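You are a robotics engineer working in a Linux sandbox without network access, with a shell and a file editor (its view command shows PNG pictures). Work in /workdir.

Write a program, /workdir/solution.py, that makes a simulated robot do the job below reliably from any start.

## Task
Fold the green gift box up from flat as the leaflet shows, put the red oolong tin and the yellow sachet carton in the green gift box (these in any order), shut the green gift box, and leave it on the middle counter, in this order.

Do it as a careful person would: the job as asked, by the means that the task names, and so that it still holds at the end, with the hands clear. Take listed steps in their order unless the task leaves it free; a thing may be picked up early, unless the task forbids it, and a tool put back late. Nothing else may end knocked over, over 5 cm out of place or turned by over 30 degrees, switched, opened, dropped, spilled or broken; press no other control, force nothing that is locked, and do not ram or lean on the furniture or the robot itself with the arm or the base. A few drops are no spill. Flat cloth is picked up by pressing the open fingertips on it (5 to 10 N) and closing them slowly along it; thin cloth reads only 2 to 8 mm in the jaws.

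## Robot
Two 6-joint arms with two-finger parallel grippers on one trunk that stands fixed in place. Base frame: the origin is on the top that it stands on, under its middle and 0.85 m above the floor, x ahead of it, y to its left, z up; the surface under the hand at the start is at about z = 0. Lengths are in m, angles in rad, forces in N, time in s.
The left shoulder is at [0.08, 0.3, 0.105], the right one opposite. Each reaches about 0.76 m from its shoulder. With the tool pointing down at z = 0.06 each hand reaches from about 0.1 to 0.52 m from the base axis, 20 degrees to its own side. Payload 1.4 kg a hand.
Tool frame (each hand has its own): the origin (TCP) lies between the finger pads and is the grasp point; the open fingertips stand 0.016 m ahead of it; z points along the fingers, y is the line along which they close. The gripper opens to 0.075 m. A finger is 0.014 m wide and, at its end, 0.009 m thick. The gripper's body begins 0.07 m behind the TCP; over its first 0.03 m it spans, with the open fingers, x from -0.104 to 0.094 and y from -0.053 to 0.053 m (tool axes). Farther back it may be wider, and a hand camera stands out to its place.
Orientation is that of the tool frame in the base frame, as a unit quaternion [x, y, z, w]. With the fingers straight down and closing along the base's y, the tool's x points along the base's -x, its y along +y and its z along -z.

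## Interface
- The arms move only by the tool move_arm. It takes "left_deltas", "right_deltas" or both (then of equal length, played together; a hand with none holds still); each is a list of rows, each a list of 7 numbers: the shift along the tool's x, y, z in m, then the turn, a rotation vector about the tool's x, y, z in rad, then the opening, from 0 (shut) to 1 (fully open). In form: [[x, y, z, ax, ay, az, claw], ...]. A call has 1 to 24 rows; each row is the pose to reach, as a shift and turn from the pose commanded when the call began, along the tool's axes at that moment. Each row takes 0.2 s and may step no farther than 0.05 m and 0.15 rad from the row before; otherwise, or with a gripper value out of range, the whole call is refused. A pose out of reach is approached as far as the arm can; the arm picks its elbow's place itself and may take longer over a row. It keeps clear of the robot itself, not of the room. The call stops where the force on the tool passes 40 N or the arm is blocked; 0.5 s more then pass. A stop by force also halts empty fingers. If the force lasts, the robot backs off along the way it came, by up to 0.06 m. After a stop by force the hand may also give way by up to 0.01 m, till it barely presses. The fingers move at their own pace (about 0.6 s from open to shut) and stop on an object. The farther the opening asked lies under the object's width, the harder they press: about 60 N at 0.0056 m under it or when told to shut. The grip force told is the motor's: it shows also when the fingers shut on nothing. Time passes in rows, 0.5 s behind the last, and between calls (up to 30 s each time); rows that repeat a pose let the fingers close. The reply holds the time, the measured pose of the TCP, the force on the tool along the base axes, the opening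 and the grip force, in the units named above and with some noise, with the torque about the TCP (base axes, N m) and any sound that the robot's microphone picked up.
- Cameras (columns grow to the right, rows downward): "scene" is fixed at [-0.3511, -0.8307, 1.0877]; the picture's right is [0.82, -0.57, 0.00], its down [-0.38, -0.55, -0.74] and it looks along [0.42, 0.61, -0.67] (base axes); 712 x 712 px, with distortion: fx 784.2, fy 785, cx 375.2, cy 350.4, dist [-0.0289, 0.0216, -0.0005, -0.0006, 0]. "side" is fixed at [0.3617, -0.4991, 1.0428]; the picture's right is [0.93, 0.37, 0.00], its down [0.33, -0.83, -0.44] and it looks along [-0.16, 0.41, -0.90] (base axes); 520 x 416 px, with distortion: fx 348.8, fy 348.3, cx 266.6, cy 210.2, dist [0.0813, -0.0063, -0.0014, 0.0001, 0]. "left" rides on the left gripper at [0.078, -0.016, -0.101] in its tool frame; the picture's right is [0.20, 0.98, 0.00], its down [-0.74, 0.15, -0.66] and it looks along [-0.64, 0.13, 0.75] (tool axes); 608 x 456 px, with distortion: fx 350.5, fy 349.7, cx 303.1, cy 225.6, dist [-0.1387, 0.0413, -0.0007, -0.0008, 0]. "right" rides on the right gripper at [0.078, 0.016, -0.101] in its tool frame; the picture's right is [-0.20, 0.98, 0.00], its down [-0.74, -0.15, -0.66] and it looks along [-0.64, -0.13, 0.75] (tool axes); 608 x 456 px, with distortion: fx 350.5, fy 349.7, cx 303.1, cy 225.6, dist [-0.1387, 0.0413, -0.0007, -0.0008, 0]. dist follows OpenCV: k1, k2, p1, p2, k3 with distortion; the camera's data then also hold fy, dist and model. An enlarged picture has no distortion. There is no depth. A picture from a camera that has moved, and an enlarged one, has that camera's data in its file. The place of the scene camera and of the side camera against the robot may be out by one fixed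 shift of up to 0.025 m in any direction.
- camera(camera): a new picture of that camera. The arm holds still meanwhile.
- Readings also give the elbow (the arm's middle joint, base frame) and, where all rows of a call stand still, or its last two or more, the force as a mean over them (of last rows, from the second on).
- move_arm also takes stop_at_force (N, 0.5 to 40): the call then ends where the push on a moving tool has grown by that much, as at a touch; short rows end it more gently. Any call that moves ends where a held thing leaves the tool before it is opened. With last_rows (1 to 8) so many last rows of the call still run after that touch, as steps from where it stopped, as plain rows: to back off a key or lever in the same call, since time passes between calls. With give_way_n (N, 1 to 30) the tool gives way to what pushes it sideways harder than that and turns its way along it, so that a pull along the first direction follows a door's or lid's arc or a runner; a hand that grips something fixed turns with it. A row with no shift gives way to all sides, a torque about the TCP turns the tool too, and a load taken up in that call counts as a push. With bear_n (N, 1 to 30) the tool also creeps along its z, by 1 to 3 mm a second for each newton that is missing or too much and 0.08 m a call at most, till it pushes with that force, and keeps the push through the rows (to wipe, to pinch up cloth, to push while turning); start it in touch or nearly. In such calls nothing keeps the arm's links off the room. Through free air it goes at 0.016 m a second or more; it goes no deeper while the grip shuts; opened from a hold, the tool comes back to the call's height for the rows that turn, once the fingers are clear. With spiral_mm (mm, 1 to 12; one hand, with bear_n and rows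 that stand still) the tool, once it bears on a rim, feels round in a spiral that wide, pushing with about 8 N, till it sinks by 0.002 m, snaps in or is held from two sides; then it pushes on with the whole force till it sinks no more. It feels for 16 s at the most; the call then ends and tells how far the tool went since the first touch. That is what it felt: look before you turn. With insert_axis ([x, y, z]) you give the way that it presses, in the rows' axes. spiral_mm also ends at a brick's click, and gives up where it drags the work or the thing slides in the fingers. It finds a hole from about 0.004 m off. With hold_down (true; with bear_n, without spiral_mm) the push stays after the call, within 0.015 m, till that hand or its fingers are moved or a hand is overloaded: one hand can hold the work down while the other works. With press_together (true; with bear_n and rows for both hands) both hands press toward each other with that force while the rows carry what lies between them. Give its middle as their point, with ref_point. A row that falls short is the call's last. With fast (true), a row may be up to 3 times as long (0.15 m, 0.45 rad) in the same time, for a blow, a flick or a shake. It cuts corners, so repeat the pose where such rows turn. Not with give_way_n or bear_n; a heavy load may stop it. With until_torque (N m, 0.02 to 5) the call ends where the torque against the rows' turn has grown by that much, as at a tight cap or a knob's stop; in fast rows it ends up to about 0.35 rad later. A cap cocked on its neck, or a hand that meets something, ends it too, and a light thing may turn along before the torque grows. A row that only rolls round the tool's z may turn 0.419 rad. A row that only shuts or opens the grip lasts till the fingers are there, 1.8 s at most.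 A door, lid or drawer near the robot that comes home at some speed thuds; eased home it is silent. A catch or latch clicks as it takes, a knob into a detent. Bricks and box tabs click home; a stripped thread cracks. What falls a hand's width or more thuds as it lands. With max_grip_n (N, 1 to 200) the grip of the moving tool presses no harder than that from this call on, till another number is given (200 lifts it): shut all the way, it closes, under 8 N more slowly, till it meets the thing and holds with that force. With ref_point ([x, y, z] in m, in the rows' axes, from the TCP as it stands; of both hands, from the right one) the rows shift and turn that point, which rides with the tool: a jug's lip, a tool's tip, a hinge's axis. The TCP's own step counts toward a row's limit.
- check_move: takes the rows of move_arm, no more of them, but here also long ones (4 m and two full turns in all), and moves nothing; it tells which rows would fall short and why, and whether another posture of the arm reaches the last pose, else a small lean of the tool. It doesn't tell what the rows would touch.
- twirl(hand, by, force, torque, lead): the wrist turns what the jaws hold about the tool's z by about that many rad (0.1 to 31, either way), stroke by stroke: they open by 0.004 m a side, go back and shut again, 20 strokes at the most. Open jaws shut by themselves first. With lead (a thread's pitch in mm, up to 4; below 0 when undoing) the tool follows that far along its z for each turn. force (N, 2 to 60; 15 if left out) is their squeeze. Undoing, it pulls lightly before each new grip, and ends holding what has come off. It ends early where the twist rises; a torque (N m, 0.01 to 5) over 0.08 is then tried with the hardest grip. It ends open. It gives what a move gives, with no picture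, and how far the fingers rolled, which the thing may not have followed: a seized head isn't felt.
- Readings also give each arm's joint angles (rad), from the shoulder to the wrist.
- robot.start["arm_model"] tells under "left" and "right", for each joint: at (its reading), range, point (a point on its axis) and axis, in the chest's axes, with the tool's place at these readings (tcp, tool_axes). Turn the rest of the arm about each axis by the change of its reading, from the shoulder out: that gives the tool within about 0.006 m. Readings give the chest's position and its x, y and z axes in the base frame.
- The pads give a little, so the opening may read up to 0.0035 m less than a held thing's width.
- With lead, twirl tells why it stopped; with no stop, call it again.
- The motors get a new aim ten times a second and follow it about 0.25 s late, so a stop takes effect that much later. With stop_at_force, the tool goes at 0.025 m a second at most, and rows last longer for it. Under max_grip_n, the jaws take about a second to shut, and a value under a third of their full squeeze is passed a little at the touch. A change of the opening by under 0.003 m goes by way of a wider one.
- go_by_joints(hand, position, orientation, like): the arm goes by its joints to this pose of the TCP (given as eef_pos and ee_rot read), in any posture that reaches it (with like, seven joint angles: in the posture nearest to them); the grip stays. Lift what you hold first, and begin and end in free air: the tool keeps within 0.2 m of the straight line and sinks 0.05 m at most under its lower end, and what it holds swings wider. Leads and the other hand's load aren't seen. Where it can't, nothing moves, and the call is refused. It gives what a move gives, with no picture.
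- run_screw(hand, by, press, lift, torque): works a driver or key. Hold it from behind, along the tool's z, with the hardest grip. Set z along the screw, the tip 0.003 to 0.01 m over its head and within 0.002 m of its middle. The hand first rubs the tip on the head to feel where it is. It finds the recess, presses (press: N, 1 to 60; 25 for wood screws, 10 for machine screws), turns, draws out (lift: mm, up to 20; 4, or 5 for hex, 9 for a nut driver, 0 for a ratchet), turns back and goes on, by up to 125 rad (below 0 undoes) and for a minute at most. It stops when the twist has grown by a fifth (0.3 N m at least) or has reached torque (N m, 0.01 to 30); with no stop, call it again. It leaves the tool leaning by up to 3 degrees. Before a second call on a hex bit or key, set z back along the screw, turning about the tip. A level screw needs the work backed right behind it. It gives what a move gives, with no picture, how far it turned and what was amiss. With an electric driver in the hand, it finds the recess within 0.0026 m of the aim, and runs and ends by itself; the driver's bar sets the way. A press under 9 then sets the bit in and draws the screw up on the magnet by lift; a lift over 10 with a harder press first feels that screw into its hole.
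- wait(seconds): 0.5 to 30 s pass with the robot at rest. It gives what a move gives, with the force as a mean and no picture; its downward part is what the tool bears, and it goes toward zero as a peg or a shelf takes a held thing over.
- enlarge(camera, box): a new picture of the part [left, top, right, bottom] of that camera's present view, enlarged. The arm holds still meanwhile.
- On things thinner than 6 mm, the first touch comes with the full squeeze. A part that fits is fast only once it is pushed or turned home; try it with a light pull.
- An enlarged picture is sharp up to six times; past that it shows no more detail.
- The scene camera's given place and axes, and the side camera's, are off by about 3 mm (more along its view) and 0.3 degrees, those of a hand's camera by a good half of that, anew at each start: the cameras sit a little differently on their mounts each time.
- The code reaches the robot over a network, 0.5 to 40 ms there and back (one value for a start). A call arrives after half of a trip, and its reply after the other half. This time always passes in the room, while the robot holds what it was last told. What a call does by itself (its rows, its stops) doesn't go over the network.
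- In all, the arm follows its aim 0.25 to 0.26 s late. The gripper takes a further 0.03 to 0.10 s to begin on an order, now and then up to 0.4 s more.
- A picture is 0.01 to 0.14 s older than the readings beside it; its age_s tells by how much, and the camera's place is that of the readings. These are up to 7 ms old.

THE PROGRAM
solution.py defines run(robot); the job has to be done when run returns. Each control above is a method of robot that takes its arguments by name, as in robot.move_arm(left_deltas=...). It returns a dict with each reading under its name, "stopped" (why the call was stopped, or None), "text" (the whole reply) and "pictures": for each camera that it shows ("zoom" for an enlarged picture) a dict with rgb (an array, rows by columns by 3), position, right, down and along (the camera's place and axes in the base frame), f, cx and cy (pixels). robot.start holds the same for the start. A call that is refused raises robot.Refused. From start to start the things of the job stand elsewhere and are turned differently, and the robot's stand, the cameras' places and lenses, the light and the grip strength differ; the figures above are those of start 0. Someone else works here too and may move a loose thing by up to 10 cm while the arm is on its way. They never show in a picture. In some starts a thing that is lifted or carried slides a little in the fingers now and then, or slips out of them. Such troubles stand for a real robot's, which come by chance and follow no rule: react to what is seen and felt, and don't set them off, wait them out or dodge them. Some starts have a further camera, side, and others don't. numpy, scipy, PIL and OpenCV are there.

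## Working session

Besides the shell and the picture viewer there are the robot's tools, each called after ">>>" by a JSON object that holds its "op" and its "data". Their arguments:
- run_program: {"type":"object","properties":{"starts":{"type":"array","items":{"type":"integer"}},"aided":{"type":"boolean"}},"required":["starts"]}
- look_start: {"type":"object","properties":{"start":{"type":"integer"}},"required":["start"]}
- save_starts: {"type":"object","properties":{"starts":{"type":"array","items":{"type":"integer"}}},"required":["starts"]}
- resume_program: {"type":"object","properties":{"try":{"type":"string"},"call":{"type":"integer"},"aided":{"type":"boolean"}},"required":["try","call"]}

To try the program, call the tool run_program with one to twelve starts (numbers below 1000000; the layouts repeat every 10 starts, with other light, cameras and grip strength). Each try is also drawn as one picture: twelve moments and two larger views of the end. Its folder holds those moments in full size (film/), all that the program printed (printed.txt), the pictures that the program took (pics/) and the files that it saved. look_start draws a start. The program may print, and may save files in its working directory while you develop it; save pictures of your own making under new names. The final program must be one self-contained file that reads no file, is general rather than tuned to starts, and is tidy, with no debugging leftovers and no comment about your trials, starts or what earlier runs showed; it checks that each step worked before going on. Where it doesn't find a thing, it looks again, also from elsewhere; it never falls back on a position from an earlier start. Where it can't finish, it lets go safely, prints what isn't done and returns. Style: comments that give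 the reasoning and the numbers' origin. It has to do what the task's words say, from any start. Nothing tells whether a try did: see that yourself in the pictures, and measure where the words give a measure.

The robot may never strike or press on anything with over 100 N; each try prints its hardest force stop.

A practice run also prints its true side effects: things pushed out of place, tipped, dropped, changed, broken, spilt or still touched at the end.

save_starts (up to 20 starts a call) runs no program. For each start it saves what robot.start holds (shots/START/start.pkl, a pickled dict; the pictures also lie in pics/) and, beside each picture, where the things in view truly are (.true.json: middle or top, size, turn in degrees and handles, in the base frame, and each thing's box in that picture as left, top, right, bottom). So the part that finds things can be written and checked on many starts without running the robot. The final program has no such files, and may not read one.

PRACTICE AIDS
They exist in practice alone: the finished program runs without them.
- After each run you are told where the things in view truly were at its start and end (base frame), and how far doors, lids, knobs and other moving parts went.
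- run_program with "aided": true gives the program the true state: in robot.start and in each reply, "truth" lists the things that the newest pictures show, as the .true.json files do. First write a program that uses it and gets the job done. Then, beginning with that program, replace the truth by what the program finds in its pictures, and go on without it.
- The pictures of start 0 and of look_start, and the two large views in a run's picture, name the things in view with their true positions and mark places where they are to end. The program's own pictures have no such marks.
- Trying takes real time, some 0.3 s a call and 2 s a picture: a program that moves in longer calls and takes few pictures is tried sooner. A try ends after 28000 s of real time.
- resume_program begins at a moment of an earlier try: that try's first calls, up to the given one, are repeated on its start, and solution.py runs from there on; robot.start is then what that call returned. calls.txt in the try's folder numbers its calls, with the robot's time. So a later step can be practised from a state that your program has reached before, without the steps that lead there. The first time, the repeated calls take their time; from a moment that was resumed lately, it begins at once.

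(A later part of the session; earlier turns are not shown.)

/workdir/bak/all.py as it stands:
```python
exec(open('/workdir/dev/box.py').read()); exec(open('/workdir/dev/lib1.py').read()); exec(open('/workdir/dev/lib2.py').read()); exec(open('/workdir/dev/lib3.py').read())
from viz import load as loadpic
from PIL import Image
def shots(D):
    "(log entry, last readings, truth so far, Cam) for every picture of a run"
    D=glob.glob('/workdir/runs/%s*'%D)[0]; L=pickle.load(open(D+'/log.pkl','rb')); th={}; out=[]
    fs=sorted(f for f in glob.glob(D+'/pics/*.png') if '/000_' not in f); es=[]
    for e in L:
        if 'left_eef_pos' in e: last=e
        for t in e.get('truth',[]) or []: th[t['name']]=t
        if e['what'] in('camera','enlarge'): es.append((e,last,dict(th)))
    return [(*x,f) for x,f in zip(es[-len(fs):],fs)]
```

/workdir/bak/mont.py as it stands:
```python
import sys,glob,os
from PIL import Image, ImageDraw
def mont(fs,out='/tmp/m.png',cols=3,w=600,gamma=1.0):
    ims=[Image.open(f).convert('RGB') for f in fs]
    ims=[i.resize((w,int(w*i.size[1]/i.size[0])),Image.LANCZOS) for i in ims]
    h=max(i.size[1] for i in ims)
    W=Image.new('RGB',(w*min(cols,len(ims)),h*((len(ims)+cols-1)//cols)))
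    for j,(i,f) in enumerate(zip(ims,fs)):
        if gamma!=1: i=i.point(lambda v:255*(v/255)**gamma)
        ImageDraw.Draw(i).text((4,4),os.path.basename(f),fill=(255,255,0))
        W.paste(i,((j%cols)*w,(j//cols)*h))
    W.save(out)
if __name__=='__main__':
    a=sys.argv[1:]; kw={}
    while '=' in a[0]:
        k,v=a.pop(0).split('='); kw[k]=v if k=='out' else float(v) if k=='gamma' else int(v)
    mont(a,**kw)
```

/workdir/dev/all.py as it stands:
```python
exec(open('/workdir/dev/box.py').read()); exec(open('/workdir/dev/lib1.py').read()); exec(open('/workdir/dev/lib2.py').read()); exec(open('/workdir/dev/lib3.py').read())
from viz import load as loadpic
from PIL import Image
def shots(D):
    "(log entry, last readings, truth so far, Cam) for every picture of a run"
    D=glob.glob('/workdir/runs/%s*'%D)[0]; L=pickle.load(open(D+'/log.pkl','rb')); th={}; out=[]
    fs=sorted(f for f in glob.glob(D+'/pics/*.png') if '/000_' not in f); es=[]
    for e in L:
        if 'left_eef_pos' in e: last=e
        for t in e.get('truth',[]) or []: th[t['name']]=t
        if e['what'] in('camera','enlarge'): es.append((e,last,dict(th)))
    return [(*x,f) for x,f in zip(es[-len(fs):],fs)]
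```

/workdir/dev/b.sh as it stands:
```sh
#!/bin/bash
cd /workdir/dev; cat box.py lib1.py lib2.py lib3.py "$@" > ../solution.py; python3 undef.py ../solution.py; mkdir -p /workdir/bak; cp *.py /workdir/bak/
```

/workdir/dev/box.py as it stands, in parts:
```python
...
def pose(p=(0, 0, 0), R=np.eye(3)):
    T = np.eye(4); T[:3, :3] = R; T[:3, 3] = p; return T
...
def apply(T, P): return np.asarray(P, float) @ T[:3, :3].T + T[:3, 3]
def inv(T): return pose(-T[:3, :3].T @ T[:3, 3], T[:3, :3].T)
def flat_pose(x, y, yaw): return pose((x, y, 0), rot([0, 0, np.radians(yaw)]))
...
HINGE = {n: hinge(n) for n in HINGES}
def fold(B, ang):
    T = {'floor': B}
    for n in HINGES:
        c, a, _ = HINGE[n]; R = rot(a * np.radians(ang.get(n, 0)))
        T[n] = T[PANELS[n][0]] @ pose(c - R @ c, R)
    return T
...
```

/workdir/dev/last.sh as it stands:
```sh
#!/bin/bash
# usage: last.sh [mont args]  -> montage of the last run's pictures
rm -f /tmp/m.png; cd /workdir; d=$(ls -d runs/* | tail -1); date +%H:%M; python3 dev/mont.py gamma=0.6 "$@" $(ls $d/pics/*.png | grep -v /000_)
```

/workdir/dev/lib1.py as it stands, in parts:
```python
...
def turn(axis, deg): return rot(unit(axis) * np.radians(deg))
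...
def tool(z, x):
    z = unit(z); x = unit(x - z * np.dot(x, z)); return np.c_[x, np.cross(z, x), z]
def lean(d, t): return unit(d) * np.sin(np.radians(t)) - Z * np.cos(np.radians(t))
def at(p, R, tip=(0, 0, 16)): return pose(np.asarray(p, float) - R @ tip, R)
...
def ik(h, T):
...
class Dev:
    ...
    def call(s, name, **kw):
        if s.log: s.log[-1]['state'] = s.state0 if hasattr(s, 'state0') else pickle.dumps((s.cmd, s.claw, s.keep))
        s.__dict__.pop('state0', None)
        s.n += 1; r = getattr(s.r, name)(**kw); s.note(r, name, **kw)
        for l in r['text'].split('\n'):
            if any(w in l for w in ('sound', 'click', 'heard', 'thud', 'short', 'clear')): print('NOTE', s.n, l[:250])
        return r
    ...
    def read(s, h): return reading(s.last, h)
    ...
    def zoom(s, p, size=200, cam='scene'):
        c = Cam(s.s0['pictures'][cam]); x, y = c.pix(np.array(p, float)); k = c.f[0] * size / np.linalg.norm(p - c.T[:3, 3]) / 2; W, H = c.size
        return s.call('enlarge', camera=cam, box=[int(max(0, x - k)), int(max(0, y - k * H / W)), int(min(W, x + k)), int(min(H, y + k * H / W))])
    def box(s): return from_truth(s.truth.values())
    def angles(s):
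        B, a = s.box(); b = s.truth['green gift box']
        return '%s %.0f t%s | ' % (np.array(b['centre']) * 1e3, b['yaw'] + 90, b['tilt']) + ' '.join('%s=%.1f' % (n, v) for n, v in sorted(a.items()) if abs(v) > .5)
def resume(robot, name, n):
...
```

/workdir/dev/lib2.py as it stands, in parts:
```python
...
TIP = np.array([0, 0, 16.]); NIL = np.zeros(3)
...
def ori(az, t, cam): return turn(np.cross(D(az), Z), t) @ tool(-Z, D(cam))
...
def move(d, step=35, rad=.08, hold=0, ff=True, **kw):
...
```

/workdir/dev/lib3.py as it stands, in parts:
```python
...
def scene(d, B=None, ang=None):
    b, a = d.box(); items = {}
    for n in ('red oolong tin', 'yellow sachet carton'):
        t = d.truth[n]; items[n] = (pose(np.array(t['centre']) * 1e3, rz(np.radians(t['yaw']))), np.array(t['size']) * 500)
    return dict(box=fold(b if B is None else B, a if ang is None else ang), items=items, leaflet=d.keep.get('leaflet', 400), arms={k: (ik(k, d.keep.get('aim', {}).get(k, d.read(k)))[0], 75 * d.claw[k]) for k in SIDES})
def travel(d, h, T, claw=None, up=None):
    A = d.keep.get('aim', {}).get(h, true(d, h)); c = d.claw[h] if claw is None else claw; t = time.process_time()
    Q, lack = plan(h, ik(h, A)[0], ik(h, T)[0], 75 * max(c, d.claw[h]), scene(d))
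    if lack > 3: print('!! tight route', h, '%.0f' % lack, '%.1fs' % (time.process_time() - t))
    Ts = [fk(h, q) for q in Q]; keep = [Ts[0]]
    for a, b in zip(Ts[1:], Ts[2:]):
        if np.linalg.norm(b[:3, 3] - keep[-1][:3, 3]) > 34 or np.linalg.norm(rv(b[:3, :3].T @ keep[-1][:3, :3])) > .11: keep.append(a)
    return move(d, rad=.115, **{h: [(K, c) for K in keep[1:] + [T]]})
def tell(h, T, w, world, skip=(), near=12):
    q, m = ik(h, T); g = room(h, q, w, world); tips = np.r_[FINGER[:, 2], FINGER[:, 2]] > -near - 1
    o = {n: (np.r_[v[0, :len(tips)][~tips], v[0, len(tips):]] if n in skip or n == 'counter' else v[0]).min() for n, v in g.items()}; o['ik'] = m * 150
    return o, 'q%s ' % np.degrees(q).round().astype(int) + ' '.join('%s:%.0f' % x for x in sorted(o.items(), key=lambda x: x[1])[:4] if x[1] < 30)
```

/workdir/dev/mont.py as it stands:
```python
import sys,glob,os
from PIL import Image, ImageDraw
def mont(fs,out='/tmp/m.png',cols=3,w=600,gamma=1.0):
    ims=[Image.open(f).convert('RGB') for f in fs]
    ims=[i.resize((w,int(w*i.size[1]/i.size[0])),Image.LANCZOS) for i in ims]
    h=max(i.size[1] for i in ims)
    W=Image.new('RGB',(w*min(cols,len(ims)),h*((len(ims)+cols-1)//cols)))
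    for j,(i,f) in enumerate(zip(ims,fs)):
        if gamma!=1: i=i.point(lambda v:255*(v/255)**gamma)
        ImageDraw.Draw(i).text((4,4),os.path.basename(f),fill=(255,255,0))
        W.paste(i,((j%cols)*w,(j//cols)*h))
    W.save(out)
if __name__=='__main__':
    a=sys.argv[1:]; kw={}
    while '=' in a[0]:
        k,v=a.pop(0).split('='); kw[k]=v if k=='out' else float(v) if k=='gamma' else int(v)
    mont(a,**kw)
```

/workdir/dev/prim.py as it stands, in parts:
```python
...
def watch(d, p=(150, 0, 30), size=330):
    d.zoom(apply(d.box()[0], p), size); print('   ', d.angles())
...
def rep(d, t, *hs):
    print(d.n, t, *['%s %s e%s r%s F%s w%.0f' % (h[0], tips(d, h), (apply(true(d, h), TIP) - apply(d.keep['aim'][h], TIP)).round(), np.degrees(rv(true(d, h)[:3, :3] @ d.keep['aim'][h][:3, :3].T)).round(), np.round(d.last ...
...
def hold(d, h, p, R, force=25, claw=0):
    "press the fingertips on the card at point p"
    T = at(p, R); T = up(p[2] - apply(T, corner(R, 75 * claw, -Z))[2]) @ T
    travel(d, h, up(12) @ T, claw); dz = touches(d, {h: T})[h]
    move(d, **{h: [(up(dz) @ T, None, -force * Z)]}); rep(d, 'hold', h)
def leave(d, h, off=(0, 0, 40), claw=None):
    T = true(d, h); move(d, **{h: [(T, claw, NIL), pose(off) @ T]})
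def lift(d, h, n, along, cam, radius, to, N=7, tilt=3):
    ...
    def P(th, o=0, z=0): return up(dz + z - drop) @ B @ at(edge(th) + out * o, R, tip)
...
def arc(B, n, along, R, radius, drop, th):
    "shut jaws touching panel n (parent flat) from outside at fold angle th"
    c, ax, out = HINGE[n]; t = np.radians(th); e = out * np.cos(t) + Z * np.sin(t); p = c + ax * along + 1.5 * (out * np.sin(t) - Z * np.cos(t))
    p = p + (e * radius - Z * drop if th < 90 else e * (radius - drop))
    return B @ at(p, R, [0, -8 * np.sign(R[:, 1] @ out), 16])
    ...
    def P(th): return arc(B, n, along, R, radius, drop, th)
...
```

>>> {"op": "resume_program", "data": {"try": "037_start9", "call": 64, "aided": true}}

```text
start 9: the program ran to its end; ended at 117 s after 7 calls; force stops 0; side effects: gift box is still touched; gift box flap is still touched; picture: runs/039_start9/film.png
truly, at the start (base frame, m): green gift box middle [0.133, 0.069, 0.002], turned -102.0 degrees; red oolong tin middle [0.289, 0.321, 0.009], turned 114.0 degrees; green gift box inside top [0.137, 0.068, 0.003], turned -102.0 degrees; yellow sachet carton middle [0.372, -0.156, 0.009], turned 23.0 degrees; middle counter top [0.23, 0.02, 0.0], turned -90.0 degrees; gift box leaflet middle [0.504, 0.117, 0.133], turned -90.0 degrees; green gift box left lid wing middle [0.311, 0.128, 0.002], turned to 0.0 degrees (shut 90.0, open 0.0); green gift box left back ear middle [0.233, 0.153, 0.002], turned to 0.0 degrees (shut 90.0, open 0.0); green gift box left inner wall middle [0.17, 0.246, 0.002], turned to -0.0 degrees (shut 90.0, open 0.0); green gift box left wall top middle [0.163, 0.213, 0.002], turned to -0.0 degrees (shut 90.0, open 0.0); green gift box left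 outer wall middle [0.156, 0.18, 0.002], turned to -0.0 degrees (shut 90.0, open 0.0); green gift box right lid wing middle [0.273, -0.057, 0.002], turned to 0.0 degrees (shut 90.0, open 0.0); green gift box tuck flap middle [0.367, 0.02, 0.002], turned to -0.0 degrees (shut 90.0, open 0.0); green gift box lid middle [0.292, 0.035, 0.002], turned to -0.0 degrees (shut 90.0, open 0.0); green gift box back wall middle [0.213, 0.052, 0.002], turned to -0.0 degrees (shut 90.0, open 0.0); green gift box right back ear middle [0.191, -0.048, 0.002], turned to 0.0 degrees (shut 90.0, open 0.0)
truly, at the end (base frame, m): green gift box middle [0.222, 0.044, 0.005], turned -90.0 degrees; red oolong tin middle [0.289, 0.321, 0.009], turned 114.0 degrees; green gift box inside top [0.226, 0.044, 0.007], turned -90.0 degrees; yellow sachet carton middle [0.372, -0.156, 0.009], turned 23.0 degrees; middle counter top [0.23, 0.02, 0.0], turned -90.0 degrees; green gift box tuck flap middle [0.35, 0.037, 0.171], turned to 39.1 degrees (shut 90.0, open 0.0); green gift box front wall middle [0.141, 0.044, 0.006], turned to 1.1 degrees (shut 90.0, open 0.0); green gift box lid middle [0.33, 0.04, 0.101], turned to 2.8 degrees (shut 90.0, open 0.0); green gift box right front ear middle [0.142, -0.058, 0.002], turned to 2.5 degrees (shut 90.0, open 0.0); green gift box right outer wall middle [0.222, -0.069, 0.002], turned to 2.7 degrees (shut 90.0, open 0.0); green gift box back wall middle [0.29, 0.043, 0.032], turned to 58.0 degrees (shut 90.0, open 0.0); green gift box right lid wing middle [0.334, -0.054, 0.095], turned to -9.9 degrees (shut 90.0, open 0.0); green gift box left lid wing middle [0.33, 0.134, 0.105], turned to 0.3 degrees (shut 90.0, open 0.0); green gift box right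 wall top middle [0.222, -0.103, 0.002], turned to 0.9 degrees (shut 90.0, open 0.0); green gift box left front ear middle [0.142, 0.147, 0.011], turned to 1.4 degrees (shut 90.0, open 0.0); green gift box right back ear middle [0.289, -0.059, 0.025], turned to -0.6 degrees (shut 90.0, open 0.0)
truly, parts that move: green gift box left lid wing turns from 90 (shut) to 0 (open) degrees: 0 at the start, 0 to 0.3 on the way, 0.3 at the end; green gift box left back ear turns from 90 (shut) to 0 (open) degrees: 0 at the start, -1.5 to 0 on the way, -1.5 at the end; green gift box left inner wall turns from 90 (shut) to 0 (open) degrees: -0 at the start, -0 to -0 on the way, -0 at the end; green gift box left wall top turns from 90 (shut) to 0 (open) degrees: -0 at the start, -0 to -0 on the way, -0 at the end; green gift box left outer wall turns from 90 (shut) to 0 (open) degrees: -0 at the start, -0 to 0.9 on the way, 0.7 at the end; green gift box right lid wing turns from 90 (shut) to 0 (open) degrees: 0 at the start, -9.9 to 0 on the way, -9.9 at the end; green gift box tuck flap turns from 90 (shut) to 0 (open) degrees: -0 at the start, -0 to 61.6 on the way, 39.1 at the end; green gift box lid turns from 90 (shut) to 0 (open) degrees: -0 at the start, -0 to 3.4 on the way, 2.8 at the end
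67 touch right -1.5 F9
68 hold r [-38.5 -22.9   6.4] e[1. 3. 0.] r[ 1. -1. -0.] F[ 2.  5. 13.] w0 [223.  45.   5.] 0 t2 | back=42.9 bearL=-1.5 bearR=0.8 fearL=1.4 fearR=2.4 front=0.7 innerR=0.7 lid=2.8 outerL=0.8 outerR=2.6 topR=0.9 tuck=59.6 wingR=-9.9
!! reach left -0.01
    [222.  44.   6.] 0 t3 | back=57.7 bearL=-1.5 bearR=-0.6 fearL=1.4 fearR=2.5 front=1.1 innerR=0.7 lid=2.8 outerL=0.8 outerR=2.7 topR=0.9 tuck=39.4 wingR=-9.9
70 (70, 52, 100) l [127.6 -10.1 162.4] e[-1. -5.  0.] r[-1. -0. -2.] F[ 7. -5.  3.] w2 [222.  44.   6.] 0 t3 | back=57.7 bearL=-1.5 bearR=-0.6 fearL=1.4 fearR=2.5 front=1.1 innerR=0.7 lid=2.8 outerL=0.8 outerR=2.7 topR=0.9 tuck=39.4 wingR=-9.9
!! reach left -0.09
NOTE 71 left hand out of reach, approached as far as the arm can: row 1 (row 1: joint 4 at its end (1 is at the shoulder); short by 0.008 m and 0.017 rad)
FAILED Short() [('run', 455), ('job', 466), ('move', 291), ('go', 223)]
```

```bash
cd /workdir/dev; cat >> prim.py <<'EOF'
def sweep(d, h, P, ths, F=None, n=5, look=(30, 0, 70), size=380, name=''):
    for a, b in zip(ths, ths[1:]):
        move(d, step=12, **{h: [(P(t), None, NIL if F is None else F(t)) for t in np.linspace(a, b, n + 1)[1:]]}); d.zoom(apply(d.box()[0], look), size); rep(d, name + str(b), h)
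def wingpush(B, th, off=0):
    k = np.interp(th, [60, 110], [0, 1]); R = B[:3, :3] @ ori(270, np.interp(th, [40, 100, 150], [45, 38, 15]), 180)
    return at(apply(fold(B, dict(back=th))['lid'], [170, 122.5 - 20 * k, -off]), R, [7, 0, 16 - 25 * (1 - k)])
EOF
cat > t.py <<'EOF'
from all import *
exec(open('prim.py').read())
d=resume(None,'037_start9',69); B,a=d.box()
for th,off in ((37,15),(37,0),(60,0),(90,0),(110,0),(130,0),(152,0)):
    a.update(back=th); T=wingpush(B,th,off); print(th,apply(T,TIP),tell('left',T,0,scene(d,B,a),skip=('wingL',))[1])
EOF
python3 t.py
```

```text
37 [383.  148.8  42. ] q[ -3  25 102  50  45  -5] leaflet:-58 wingL:2
37 [374.  148.8  54. ] q[ -4  22 103  51  45  -5] leaflet:-45 wingL:-3 lid:29
60 [339.  149.6  85.1] q[ -5  12 108  56  42  -6] wingL:-5 leaflet:2 lid:30
90 [279.9 148.2 112.3] q[ -8  -2 116  60  39 -10] wingL:4 lid:26
110 [239.2 146.5 113.5] q[-13 -12 121  62  32 -16] wingL:12 lid:25
130 [203.3 146.5  93.3] q[-23 -18 127  61  22 -25] wingL:19 lid:24
152 [174.4 146.5  58.5] q[-34 -20 134  57  12 -35] lid:23 wingL:27
```

```bash
cd /workdir/dev; cat e13.py e12.py | head -40; cat >> lib3.py <<'EOF'
def best(d, h, B, pts, states, skip, oris=None, n=3):
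    k = 'left' if h == 'right' else 'right'; out = []; Ws = []
    for a, T, w in states: W = scene(d, B, a); W['arms'][k] = (ik(k, T)[0], w); Ws.append(W)
    for p in pts:
        for o in oris or [(az, t, (az + 180 + c) % 360) for az in range(0, 360, 20) for t in (15, 28, 40) for c in (-90, -60, -30, 0, 30, 60, 90)]:
            H = at(apply(B, p), B[:3, :3] @ ori(*o))
            if ik(h, H)[1] < .15: continue
            out.append((*min((round(float(v), 1), m) for W in Ws for m, v in tell(h, H, 0, W, skip, 25)[0].items()), p, o))
    for x in sorted(out, reverse=True)[:n]: print(x)
EOF
cat > t.py <<'EOF'
from all import *
exec(open('prim.py').read())
d=resume(None,'037_start9',66); B,a=d.box(); print(d.angles()); S=[]
for th in (0,45,90):
    T=arc(B,'front',35,tool(lean(X,-3),Y),61,0 if th==0 else 10,th); S.append(({**a,'front':th},T,0)); print(th,apply(T,TIP),tell('left',T,0,scene(d,B,S[-1][0]),skip=('front',))[1])
best(d,'right',B,[(30,-20,3),(30,10,3),(30,-50,3)],S,('floor','back'),n=8)
EOF
python3 t.py
```

```text
FROM = ('028_start9', 37)
def job(d):
    h = 'left'
    A = d.keep['aim'][h]; move(d, left=[pose([0, 130, 20]) @ A]); leave(d, 'right', (-10, -10, 15)); move(d, right=[pose([0, -130, 20]) @ d.keep['aim']['right']]); home(d, 'right'); move(d, left=[up(15) @ A])
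    B = d.box()[0]; c, ax, out = HINGE['tuck']; c = c + [0, 3, 0]
    R = ori(0, 0, 90); T = at(c + 14 * Z, R)
    move(d, left=[(B @ pose([22, 0, 45]) @ T, .9), B @ pose([22, 0, 0]) @ T]); rep(d, 'open', h)
    move(d, step=3, hold=3, left=[(B @ T, 0)]); d.look(h); rep(d, 'shut', h)
    def P(th): return B @ about(c, ax, th - 90) @ T
    for th in (110, 130, 150):
        move(d, rad=.06, left=[(P(t), 0, -5 * Z) for t in np.linspace(90, th, 5)]); watch(d, (200, 0, 30), 250); rep(d, th, h)
        move(d, rad=.06, left=[(P(t), 0, NIL) for t in np.linspace(th, 90, 5)] + [(B @ pose([10, 0, 0]) @ T, .9)], hold=3); d.look(h); rep(d, 'rest', h)
        B = d.box()[0]; move(d, step=3, hold=3, left=[(B @ T, 0)])
def run(robot):
    d = begin(robot); s = d.keep['start']
    try:
        pull(d, flat_pose(100, 105, 0)); home(d, 'left')
        B = d.box()[0]
        hold(d, 'right', apply(B, [145, 0, 3]), B[:3, :3] @ ori(20, 35, 270))
        lift(d, 'left', 'tuck', 0, Y, 53.9, (10, 25, 45))
        lift(d, 'left', 'tuck', 0, Y, 53.9, (45, 65, 85), N=5.5)
        watch(d, (200, 0, 30), 250)
    finally:
        d.save()
[220.  44.   2.] 0 t0 | back=37.2 bearL=-1.5 bearR=0.8 fearR=1.3 innerR=0.7 lid=0.9 outerL=0.8 outerR=-1.5 topR=0.9 tuck=50.0 wingR=-9.9
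0 [99.6 79.   0.4] q[-79   5 125  51   3  11] post:20 front:26 counter:29
45 [116.4  79.   34. ] q[-76   3 119  59   3  14] front:17
90 [159.1  79.   52.9] q[-68   5 112  64   3  22] front:20
(11.7, 'fearR', (30, -50, 3), (80, 40, 200))
(7.4, 'tuck', (30, -50, 3), (120, 40, 270))
(3.7, 'other arm', (30, -50, 3), (120, 28, 240))
(2.5, 'other arm', (30, -50, 3), (60, 40, 180))
(2.4, 'bearR', (30, -50, 3), (80, 40, 170))
(1.7, 'wingR', (30, -50, 3), (100, 40, 220))
(1.6, 'other arm', (30, -50, 3), (80, 40, 230))
(0.9, 'other arm', (30, -50, 3), (100, 40, 250))
```

```bash
cd /workdir/dev; cat > t.py <<'EOF'
from all import *
exec(open('prim.py').read())
d=resume(None,'037_start9',66); B,a=d.box()
for al in (25,50,68):
  S=[]
  for th in (0,70):
    T=arc(B,'front',al,tool(lean(X,-3),Y),61,0 if th==0 else 10,th); S.append(({**a,'front':th},T,0))
  for v in (-60,-30,0): print(al,v,end=' '); best(d,'right',B,[(u,v,3) for u in (-5,15,35)],S,('floor','back'),n=1)
EOF
python3 t.py
```

```text
25 -60 (14.1, 'outerR', (35, -60, 3), (140, 15, 260))
25 -30 (13.1, 'tuck', (35, -30, 3), (140, 28, 290))
25 0 (9.4, 'wingR', (35, 0, 3), (140, 28, 290))
50 -60 (14.1, 'outerR', (35, -60, 3), (140, 15, 260))
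50 -30 (16.5, 'other arm', (35, -30, 3), (100, 40, 250))
50 0 (11.6, 'tuck', (15, 0, 3), (140, 28, 260))
68 -60 (16.1, 'outerR', (35, -60, 3), (180, 15, 270))
68 -30 (20.2, 'fearR', (35, -30, 3), (80, 40, 230))
68 0 (13.0, 'other arm', (35, 0, 3), (120, 15, 240))
```

```bash
cd /workdir/dev; cat >> prim.py <<'EOF'
SPAN = dict(front=[('front', 0, 61.1)], back=[('back', 0, 61.1), ('lid', 0, 99.6), ('tuck', 0, 53.9)])
for _k in 'LR': SPAN['outer' + _k] = [('outer' + _k, 0, 61), ('top' + _k, 0, 6.7), ('inner' + _k, 0, 58.5)]
def behind(ang, n, along, R, z):
    "shut jaws, tip at height z, touching the chain that begins with panel n from outside (box frame)"
    T = fold(np.eye(4), ang); c, ax, out = HINGE[n]
    P = np.concatenate([apply(T[m], (HINGE[m][0] - 1.5 * Z) + np.linspace(a, b, 60)[:, None] * out) for m, a, b in SPAN[n]])
    tip = c + ax * along; tip[2] = z; N = R[:, 1] * np.sign(R[:, 1] @ out); Q = P + ax * along - tip; s = 0
    for _ in range(4):
        b = -(Q - s * out) @ R[:, 2]; ok = b > 0
        s = np.max((Q[ok] @ N + np.interp(b[ok], [27, 72], [8, 22])) / (N @ out))
    return at(tip + s * out, R)
def push(d, h, n, along, R, radius, ths, rest=84, F=1.5):
    B, a = d.box(); t0 = a[n]; c, ax, out = HINGE[n]; O = B[:3, :3] @ out
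    def P(th): return B @ behind({**a, n: th}, n, along, R(th), 1.5 + radius(th) * np.sin(np.radians(th)) - 1.5 * np.cos(np.radians(th)))
    def f(th): return F * (-O * np.sin(np.radians(th)) + Z * np.cos(np.radians(th)))
    travel(d, h, pose(O * 12) @ P(t0), 0); sweep(d, h, P, [t0, *ths], f)
    d.call('wait', seconds=6)
    move(d, step=12, **{h: [(P(t), None, NIL) for t in np.linspace(ths[-1], rest, 8)[1:]] + [pose(O * 10) @ P(rest)]}); watch(d, (0, 0, 70), 400)
EOF
cat > e18.py <<'EOF'
FROM = ('037_start9', 66)
RB = lambda th: ori(270, 15, 90); rb = lambda th: np.interp(th, [37, 60, 100, 150], [190, 150, 130, 110])
RF = lambda th: ori(0, np.interp(th, [60, 120], [0, 12]), 90); rf = lambda th: np.interp(th, [35, 90], [30, 48])
def job(d):
    B = d.box()[0]
    travel(d, 'left', at(apply(B, [-125, 45, 40]), ori(0, 0, 90)), 0)
    hold(d, 'right', apply(B, [35, -30, 3]), B[:3, :3] @ ori(140, 28, 290))
    lift(d, 'left', 'front', 27, Y, 61.1, (20, 45))
    lift(d, 'left', 'front', 27, Y, 61.1, (45, 75), N=5.5)
    leave(d, 'right', (0, 0, 15)); B = d.box()[0]
    hold(d, 'right', apply(B, [10, -190, 3]), B[:3, :3] @ ori(90, 25, 200), force=18)
    push(d, 'left', 'back', 20, RB, rb, (90, 156))
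    push(d, 'left', 'front', 35, RF, rf, (90, 152))
EOF
./b.sh prim.py e18.py; cat > t.py <<'EOF'
from all import *
exec(open('prim.py').read()); exec(open('e18.py').read())
d=resume(None,'037_start9',69); B,a=d.box(); a['front']=38
for n,al,R,r,ths in (('back',20,RB,rb,(37,60,90,120,156)),('front',35,RF,rf,(38,60,90,120,152))):
  for th in ths:
    a[n]=th; T=B@behind(a,n,al,R(th),1.5+r(th)*np.sin(np.radians(th))-1.5*np.cos(np.radians(th))); print(th,apply(inv(B)@T,TIP),tell('left',T,0,scene(d,B,a),skip=(n,'lid','tuck'))[1])
  a[n]=90
EOF
python3 t.py
```

```text
built
37 [193.5 -20.  114.6] q[-37  40  48  83  12  52] tuck:-4 ik:13 leaflet:21
60 [139.8 -20.  130.7] q[-42  28  63  78  11  47] tuck:2 lid:17 ik:26
90 [ 59.7 -20.  136.5] q[-51  14  82  73   9  38] tuck:0 lid:3
120 [ -1.9 -20.  107.9] q[-60   5  98  63   7  29] lid:11 tuck:14
156 [-44.  -20.   47.6] q[-67   3 115  48   6  22] lid:25
38 [-108.5   35.    19.4] q[-79   3 122  55   0  11] front:9
60 [-91.2  35.   33.8] q[-75   3 119  58   0  15] front:9
90 [-60.8  35.   49.5] q[-73   2 116  60  -6  17] front:17
120 [-35.   35.   43.8] q[-72   3 118  56 -11  19] front:22 tuck:28Traceback (most recent call last):
  File "/workdir/dev/t.py", line 6, in <module>
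    a[n]=th; T=B@behind(a,n,al,R(th),1.5+r(th)*np.sin(np.radians(th))-1.5*np.cos(np.radians(th))); print(th,apply(inv(B)@T,TIP),tell('left',T,0,scene(d,B,a),skip=(n,'lid','tuck'))[1])
                 ~~~~~~^^^^^^^^^^^^^^^^^^^^^^^^^^^^^^^^^^^^^^^^^^^^^^^^^^^^^^^^^^^^^^^^^^^^^^^^^^
  File "<string>", line 82, in behind
    return _wrapreduction(a, np.maximum, 'max', axis, None, out,
                          keepdims=keepdims, initial=initial, where=where)
    return ufunc.reduce(obj, axis, dtype, out, **passkwargs)
           ~~~~~~~~~~~~^^^^^^^^^^^^^^^^^^^^^^^^^^^^^^^^^^^^^
ValueError: zero-size array to reduction operation maximum which has no identity
```

```bash
cd /workdir/dev; sed -i 's/ok = b > 0$/ok = Q[:, 2] > -8 * abs(N[2])/' prim.py; sed -i "s/'back', 20, RB/'back', -20, RB/" e18.py; sed -i "s/('back',20,/('back',-20,/" t.py; python3 t.py; ./b.sh prim.py e18.py
```

```text
37 [193.5  20.  114.6] q[-33  33  59  79  13  56] tuck:-4 leaflet:19 ik:23
60 [139.8  20.  130.7] q[-38  22  73  76  12  51] tuck:2 lid:17
90 [ 59.7  20.  136.5] q[-46   7  89  72  10  43] tuck:0 lid:3
120 [ -1.9  20.  107.9] q[-56  -2 106  63   8  33] lid:11 tuck:14
156 [-44.   20.   47.6] q[-63  -5 123  49   7  26] lid:25
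38 [-108.5   35.    19.4] q[-79   3 122  55   0  11] front:9
60 [-91.2  35.   33.8] q[-75   3 119  58   0  15] front:9
90 [-61.   35.   49.5] q[-73   2 116  60  -6  17] front:17
120 [-37.8  35.   43.8] q[-72   3 118  56 -11  18] front:24
152 [-21.3  35.   25.4] q[-69   5 120  51 -11  21] tuck:5 floor:20
built
```

>>> {"op": "resume_program", "data": {"try": "037_start9", "call": 66, "aided": true}}

```text
start 9: the program ran to its end; ended at 210 s after 49 calls; force stops 0; side effects: gift box right inner is still touched; picture: runs/040_start9/film.png
truly, at the start (base frame, m): green gift box middle [0.133, 0.069, 0.002], turned -102.0 degrees; red oolong tin middle [0.289, 0.321, 0.009], turned 114.0 degrees; green gift box inside top [0.137, 0.068, 0.003], turned -102.0 degrees; yellow sachet carton middle [0.372, -0.156, 0.009], turned 23.0 degrees; middle counter top [0.23, 0.02, 0.0], turned -90.0 degrees; gift box leaflet middle [0.504, 0.117, 0.133], turned -90.0 degrees; green gift box left lid wing middle [0.311, 0.128, 0.002], turned to 0.0 degrees (shut 90.0, open 0.0); green gift box left back ear middle [0.233, 0.153, 0.002], turned to 0.0 degrees (shut 90.0, open 0.0); green gift box left inner wall middle [0.17, 0.246, 0.002], turned to -0.0 degrees (shut 90.0, open 0.0); green gift box left wall top middle [0.163, 0.213, 0.002], turned to -0.0 degrees (shut 90.0, open 0.0); green gift box left outer wall middle [0.156, 0.18, 0.002], turned to -0.0 degrees (shut 90.0, open 0.0); green gift box right lid wing middle [0.273, -0.057, 0.002], turned to 0.0 degrees (shut 90.0, open 0.0); green gift box tuck flap middle [0.367, 0.02, 0.002], turned to -0.0 degrees (shut 90.0, open 0.0); green gift box lid middle [0.292, 0.035, 0.002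], turned to -0.0 degrees (shut 90.0, open 0.0); green gift box back wall middle [0.213, 0.052, 0.002], turned to -0.0 degrees (shut 90.0, open 0.0); green gift box right back ear middle [0.191, -0.048, 0.002], turned to 0.0 degrees (shut 90.0, open 0.0)
truly, at the end (base frame, m): green gift box middle [0.297, 0.034, 0.013], turned -116.0 degrees; red oolong tin middle [0.289, 0.321, 0.009], turned 114.0 degrees; green gift box inside top [0.3, 0.032, 0.014], turned -116.0 degrees; yellow sachet carton middle [0.372, -0.156, 0.009], turned 23.0 degrees; middle counter top [0.23, 0.02, 0.0], turned -90.0 degrees; green gift box right inner wall middle [0.216, -0.128, 0.001], turned to 0.7 degrees (shut 90.0, open 0.0); green gift box right wall top middle [0.231, -0.098, 0.002], turned to 1.3 degrees (shut 90.0, open 0.0); green gift box front wall middle [0.224, 0.069, 0.02], turned to 13.9 degrees (shut 90.0, open 0.0); green gift box right outer wall middle [0.246, -0.068, 0.003], turned to 3.9 degrees (shut 90.0, open 0.0); green gift box right back ear middle [0.316, -0.092, 0.021], turned to 0.7 degrees (shut 90.0, open 0.0); green gift box left front ear middle [0.27, 0.16, 0.031], turned to 0.8 degrees (shut 90.0, open 0.0); green gift box right front ear middle [0.18, -0.023, 0.009], turned to 1.4 degrees (shut 90.0, open 0.0); green gift box right lid wing middle [0.33, -0.098, 0.091], turned to -9.7 degrees (shut 90.0, open 0.0); green gift box left outer wall middle [0.347, 0.135, 0.026], turned to 2.9 degrees (shut 90.0, open 0.0); green gift box back wall middle [0.363, -0.001, 0.032], turned to 40.6 degrees (shut 90.0, open 0.0); green gift box left wall top middle [0.362, 0.165, 0.031], turned to 2.4 degrees (shut 90.0, open 0.0)
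truly, parts that move: green gift box left lid wing turns from 90 (shut) to 0 (open) degrees: 0 at the start, 0 to 0.3 on the way, 0.2 at the end; green gift box left back ear turns from 90 (shut) to 0 (open) degrees: 0 at the start, -1.5 to 0 on the way, -1.3 at the end; green gift box left inner wall turns from 90 (shut) to 0 (open) degrees: -0 at the start, -0 to 4 on the way, 4 at the end; green gift box left wall top turns from 90 (shut) to 0 (open) degrees: -0 at the start, -0 to 4.6 on the way, 2.4 at the end; green gift box left outer wall turns from 90 (shut) to 0 (open) degrees: -0 at the start, -0 to 7.1 on the way, 2.9 at the end; green gift box right lid wing turns from 90 (shut) to 0 (open) degrees: 0 at the start, -9.9 to 0 on the way, -9.7 at the end; green gift box tuck flap turns from 90 (shut) to 0 (open) degrees: -0 at the start, -0 to 61.6 on the way, 40.5 at the end; green gift box lid turns from 90 (shut) to 0 (open) degrees: -0 at the start, -0 to 109.4 on the way, 64.6 at the end
2.] -3 t0 | back=34.7 bearL=-1.4 bearR=0.8 fearL=1.0 fearR=1.2 innerR=0.7 outerL=0.7 topR=0.8 tuck=50.0 wingR=-9.8
83 seen l [0.3 0.5 6.2] [0.1 2.  0. ] 0.14 79
84 touch left 3.6 F28
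85 pre l [-125.5   25.8   -0.1] e[-5. -0.  2.] r[-0.  1.  1.] F[-7. -2.  6.] w0 [225.  47.   2.] -3 t0 | back=34.7 bearL=-1.4 bearR=0.8 fearL=1.0 fearR=1.2 innerR=0.7 outerL=0.7 topR=0.8 tuck=50.0 wingR=-9.8
88 45 l [-115.5   26.    41.6] e[-5.  6. -0.] r[1. 1. 1.] F[-7. -0. -3.] w0 [230.  49.  12.] -5 t12 | back=34.7 bearL=-1.4 bearR=0.8 fearL=1.0 fearR=1.2 front=8.5 innerR=0.7 outerL=1.8 outerR=2.0 topR=0.8 tuck=50.0 wingR=-9.8
90 75 l [-106.7   24.2   61.4] e[-15.  14.   3.] r[3. 4. 1.] F[-11.   6.  -1.] w0 [236.  51.  13.] -9 t13 | back=36.6 bearL=-1.4 bearR=0.8 fearL=1.0 fearR=1.2 front=26.9 innerR=0.7 outerL=2.9 outerR=2.8 topR=0.8 tuck=50.0 wingR=-9.8
92 rest l [-120.6   12.4   76.7] e[0. 3. 1.] r[ 1. -0. -0.] F[ 0.  0. -2.] w0 [234.  51.   2.] -9 t0 | back=34.8 bearL=-1.4 bearR=0.8 fearL=0.8 fearR=1.0 front=11.8 innerR=0.7 outerL=0.7 topR=0.6 tuck=50.0 wingR=-9.8
96 touch right -3.4 F9
97 hold r [   9.8 -190.4    2.7] e[-0. -0. -1.] r[-0. -0.  1.] F[ 2.  1. 13.] w0 [235.  52.   2.] -9 t0 | back=34.8 bearL=-1.4 bearR=0.8 fearL=0.8 fearR=1.0 front=11.8 outerR=-1.1 tuck=50.0 wingR=-9.8
!! tight route left 42 5.9s
!! reach left -0.03
101 90 l [ 62.5  17.6 136.1] e[ 2. -3. -0.] r[-0. -1. -0.] F[ 4. -3.  4.] w0 [235.  52.   2.] -9 t0 | back=40.3 bearL=-1.4 bearR=0.8 fearL=0.8 fearR=1.0 front=11.8 lid=70.8 tuck=58.9 wingR=-9.8
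103 156 l [-38.6  18.4  48.7] e[ 3. -2.  1.] r[-0. -2. -1.] F[ 4. -1.  5.] w0 [235.  52.   2.] -9 t0 | back=79.7 bearL=-1.4 bearR=0.7 fearL=0.8 fearR=1.0 front=5.9 lid=109.2 tuck=37.7 wingR=-9.8
    [235.  52.   2.] -9 t0 | back=37.6 bearL=-1.3 bearR=0.7 fearL=0.8 fearR=1.0 front=5.9 lid=64.7 tuck=40.5 wingR=-9.7
110 90 l [-117.2   28.8   51.4] e[-5. 12.  2.] r[3. 1. 1.] F[-3.  1. -3.] w0 [275.  41.  27.] -20 t11 | back=37.6 bearL=-1.3 bearR=0.7 fearL=0.8 fearR=1.0 front=19.9 innerR=4.6 lid=64.6 outerR=1.3 topR=4.7 tuck=40.5 wingR=-9.7
112 152 l [-119.2   33.1   25.3] e[-16.  26.  -0.] r[5. 4. 2.] F[-6.  3.  4.] w0 [296.  34.   7.] -26 t4 | back=37.6 bearL=-1.3 bearR=0.7 fearL=0.8 fearR=1.8 front=16.6 innerL=3.5 lid=64.6 outerL=6.7 outerR=3.5 topL=4.1 tuck=40.5 wingR=-9.7
    [297.  34.  13.] -26 t6 | back=40.6 bearL=-1.3 bearR=0.7 fearL=0.8 fearR=1.4 front=13.9 innerL=4.0 innerR=0.7 lid=64.6 outerL=2.9 outerR=3.9 topL=2.4 topR=1.3 tuck=40.5 wingR=-9.7
```

```bash
cd /workdir; cut -c1-210 runs/040_start9/printed.txt | head -12; cd dev; ./last.sh cols=4 w=400
```

```text
69 touch right -2.8 F6
70 hold r [ 35.8 -28.1   4.3] e[ 1.  2. -1.] r[ 0.  0. -0.] F[-1.  3. 21.] w0 [220.  44.   2.] 0 t0 | back=37.2 bearL=-1.5 bearR=0.8 fearL=1.2 fearR=1.3 innerR=0.7 lid=0.9 topR=0.9 tuck=50.0 wingR=-9.9
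72 seen l [-0.4  0.   2.1] [ 0.7  0.5 -0.2] 0.12 77
73 touch left 1.6 F24
74 pre l [-121.1   29.     0.7] e[-1.  2.  0.] r[0. 1. 1.] F[-6. -5.  2.] w0 [220.  44.   2.] 0 t0 | back=37.2 bearL=-1.5 bearR=0.8 fearL=1.2 fearR=1.3 innerR=0.7 lid=0.9 topR=0.9 tuck=50.0 wingR=-9.9
77 20 l [-119.    28.6   22.3] e[0. 5. 1.] r[1. 1. 1.] F[-7.  0. -4.] w0 [222.  45.   6.] -1 t5 | back=37.0 bearL=-1.5 bearR=0.8 fearL=1.2 fearR=1.3 front=6.6 innerR=0.7 lid=0.9 outerL=0.8 topR=0.9 tuck=50.0 wi
79 45 l [-115.3   28.6   46.6] e[-3. 11.  3.] r[2. 2. 1.] F[-9.  2. -3.] w0 [227.  47.  13.] -3 t13 | back=36.7 bearL=-1.5 bearR=0.8 fearL=1.2 fearR=1.3 front=9.8 innerR=0.7 lid=0.8 outerL=2.0 outerR=2.2 topR=0
81 rest l [-131.4   21.4   51.2] e[ 2.  4. -0.] r[ 1. -0.  0.] F[-0.  0. -3.] w0 [225.  47.   2.] -3 t0 | back=34.7 bearL=-1.4 bearR=0.8 fearL=1.0 fearR=1.2 innerR=0.7 outerL=0.7 topR=0.8 tuck=50.0 wingR=-9.8
83 seen l [0.3 0.5 6.2] [0.1 2.  0. ] 0.14 79
84 touch left 3.6 F28
85 pre l [-125.5   25.8   -0.1] e[-5. -0.  2.] r[-0.  1.  1.] F[-7. -2.  6.] w0 [225.  47.   2.] -3 t0 | back=34.7 bearL=-1.4 bearR=0.8 fearL=1.0 fearR=1.2 innerR=0.7 outerL=0.7 topR=0.8 tuck=50.0 wingR=-9.8
88 45 l [-115.5   26.    41.6] e[-5.  6. -0.] r[1. 1. 1.] F[-7. -0. -3.] w0 [230.  49.  12.] -5 t12 | back=34.7 bearL=-1.4 bearR=0.8 fearL=1.0 fearR=1.2 front=8.5 innerR=0.7 outerL=1.8 outerR=2.0 topR=0.8 tuck=
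11:48
```

View /tmp/m.png

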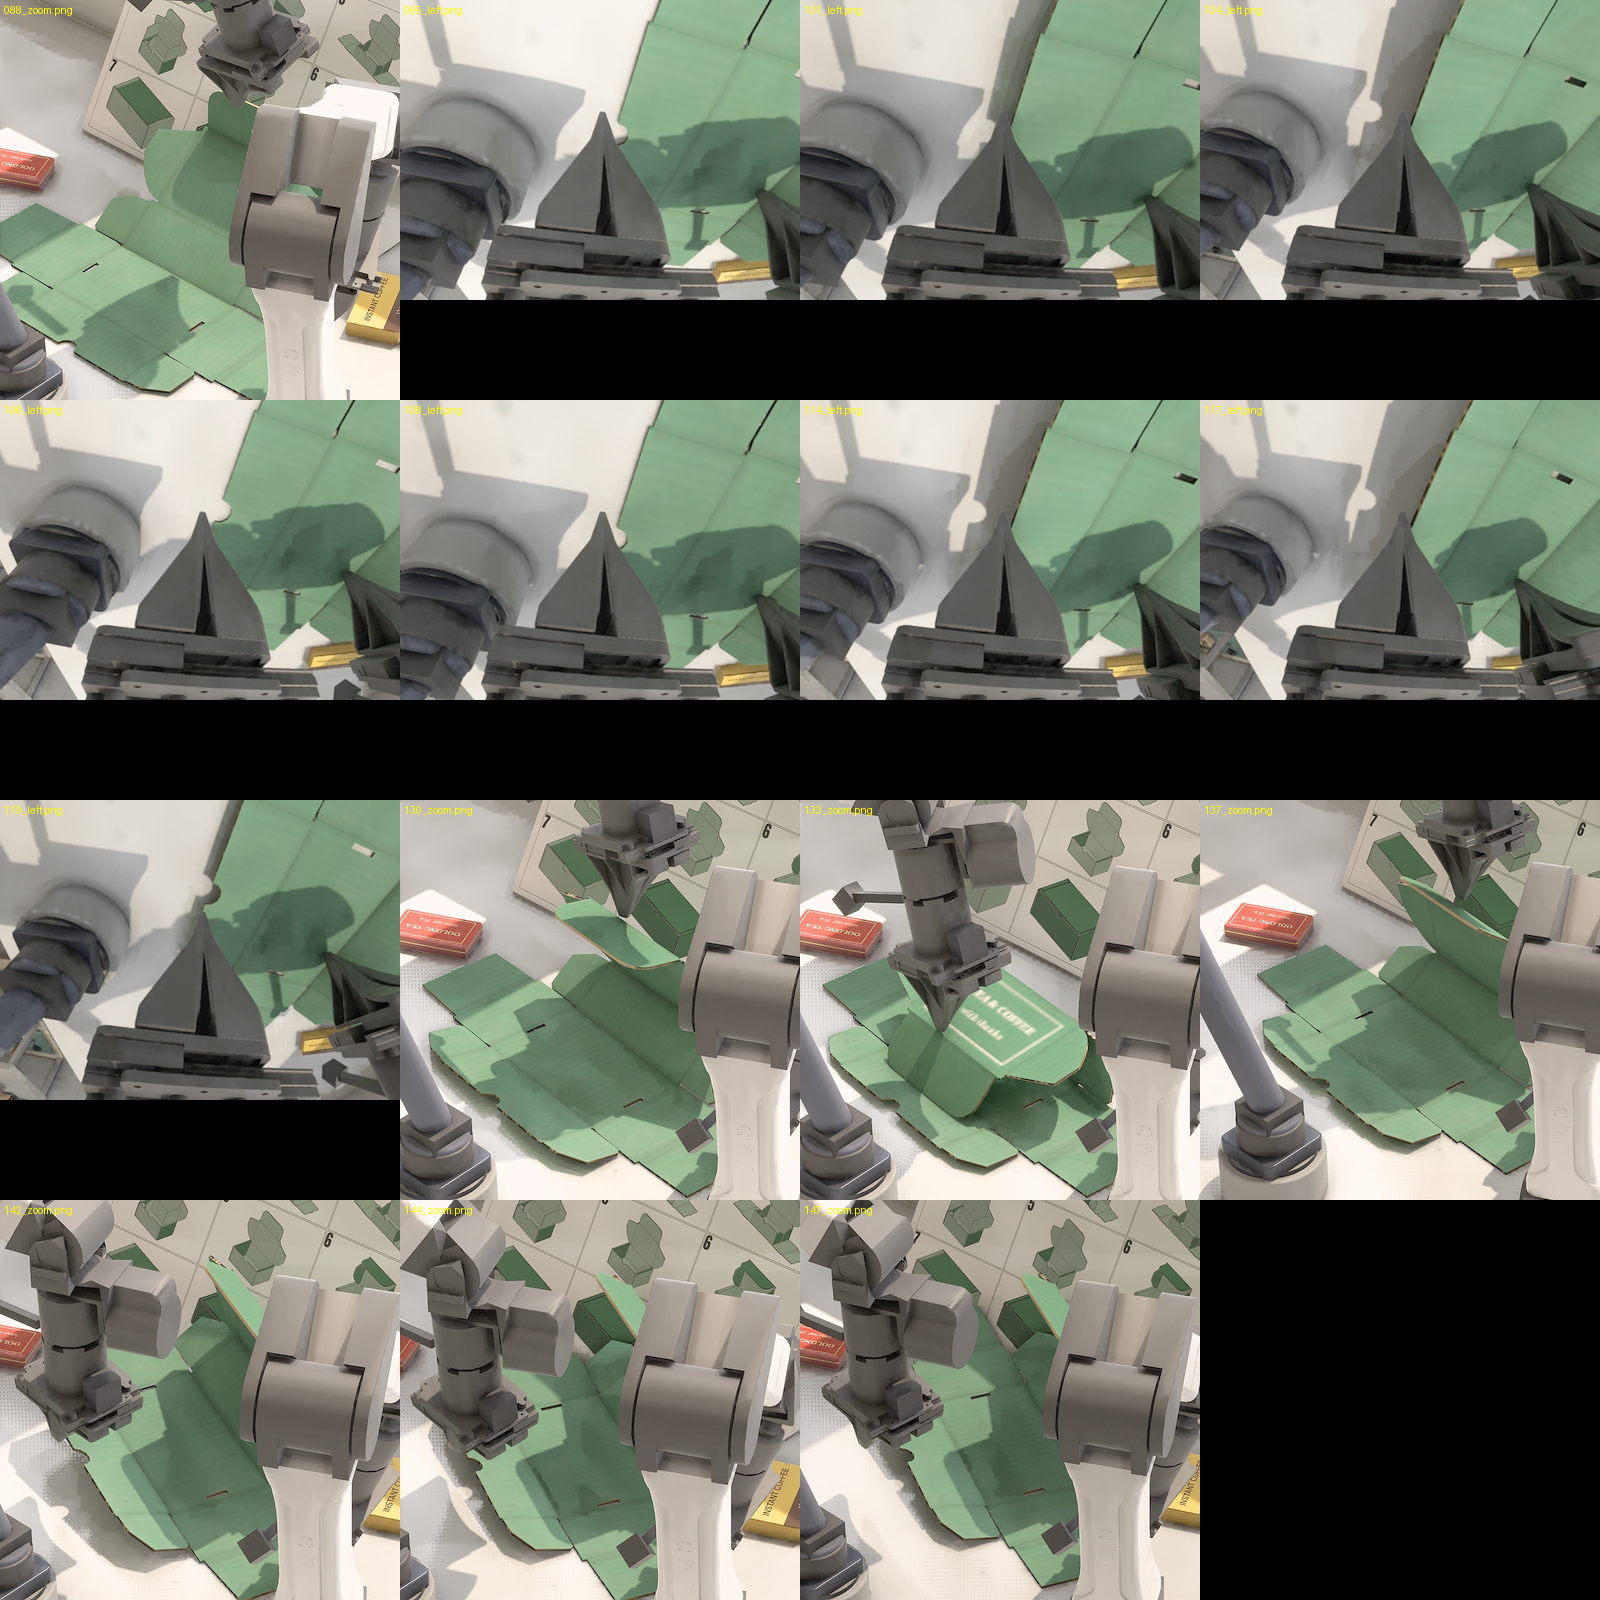

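```bash
cd /workdir/dev
cat > t.py <<'EOF'
from all import *
exec(open('prim.py').read())
d=resume(None,'037_start9',66); B=flat_pose(232,35,0); a=dict(back=90,tuck=25)
for al in (30,55,70):
  S=[]
  for th,ln in ((0,0),(45,0),(90,30)):
    T=arc(B,'front',al,turn(X,-ln)@tool(lean(X,-3),Y),61,0 if th==0 else 10,th); S.append(({**a,'front':th},T,0))
  for v in (-65,-40,-15): print(al,v,end=' '); best(d,'right',B,[(u,v,3) for u in (-25,-10)],S,('floor',),n=1)
print('ear pinch')
def earpinch(n,be,r=40,v=100):
    s=1 if n[-1]=='L' else -1; t=1 if n[0]=='b' else -1; b=np.radians(be)
    z=-np.array([t*np.sin(b),s*np.cos(b),0]); return at([t*(51.4+r),s*v,1.5],tool(z,np.array([-t,s,0.])))
for h,n,Bs in (('right','bearR',((100,105,37),(100,105,70),(100,105,100),(232,35,100),(232,35,125),(232,35,152))),):
  for be in (35,45,55):
    for x,y,th in Bs:
        B=flat_pose(x,y,0); a=dict(back=th,tuck=25); W=scene(d,B,a); del W['arms']['left']; T=W['box'][n]@earpinch(n,be); print(be,x,th,tell(h,T,3 if th>40 else 30,W,skip=(n,),near=40)[1])
EOF
python3 t.py
```

```text
30 -65 (-5.8, 'other arm', (-25, -65, 3), (60, 40, 180))
30 -40 (-10.5, 'wingR', (-10, -40, 3), (60, 40, 180))
30 -15 (-11.6, 'lid', (-10, -15, 3), (140, 40, 230))
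55 -65 (3.9, 'outerR', (-10, -65, 3), (60, 40, 150))
55 -40 (-9.8, 'other arm', (-25, -40, 3), (60, 40, 180))
55 -15 (-11.6, 'lid', (-10, -15, 3), (140, 40, 230))
70 -65 (3.9, 'outerR', (-10, -65, 3), (60, 40, 150))
70 -40 (-6.2, 'front', (-25, -40, 3), (60, 40, 180))
70 -15 (-11.6, 'lid', (-10, -15, 3), (140, 40, 230))
ear pinch
35 100 37 q[ 37  16 133   9 -68  -9] counter:1 wingR:11 back:24
35 100 70 q[ 50  -9 147   0 -43 -12] wingR:-1 counter:18 back:18 lid:29
35 100 100 q[ 72 -25 158  -8  -9 -19] wingR:-1 back:18 counter:20 lid:29
35 232 100 q[ 30 -14 148   5 -41 -49] wingR:-1 back:18 counter:20 lid:29
35 232 125 q[ 43 -27 168 -20 -22 -53] wingR:-1 counter:12 ik:17 back:18
35 232 152 q[  60   21  186 -101    2  -66] ik:-34 counter:-5 wingR:-1 innerR:-1
45 100 37 q[ 40  23 118  37 -65 -26] wingR:2 counter:17 lid:21 tuck:22
45 100 70 q[ 52  -5 136  17 -39 -18] wingR:-1 lid:13 back:17 tuck:22
45 100 100 q[ 75 -20 148   6  -4 -18] wingR:-1 lid:13 back:17 tuck:22
45 232 100 q[ 36 -13 141  15 -30 -48] wingR:-1 lid:13 back:17 tuck:22
45 232 125 q[ 52 -27 162  -9  -7 -50] wingR:-1 lid:13 back:17 tuck:22
45 232 152 q[ 71   1 181 -71  21 -62] ik:-16 wingR:-1 counter:7 outerR:8
55 100 37 q[ 42  30 105  57 -60 -37] wingR:-2 tuck:0 lid:1 back:22
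55 100 70 q[ 55   2 125  32 -34 -22] wingR:-2 lid:-0 tuck:0 back:16
55 100 100 q[ 77 -12 137  19   1 -16] wingR:-2 lid:-0 tuck:0 back:16
55 232 100 q[ 42 -10 134  24 -19 -46] wingR:-2 lid:-0 tuck:0 back:16
55 232 125 q[ 59 -23 155   0   6 -45] wingR:-2 lid:-0 tuck:0 back:16
55 232 152 q[ 78  -4 174 -51  36 -55] wingR:-2 lid:-0 tuck:0 ik:3
```

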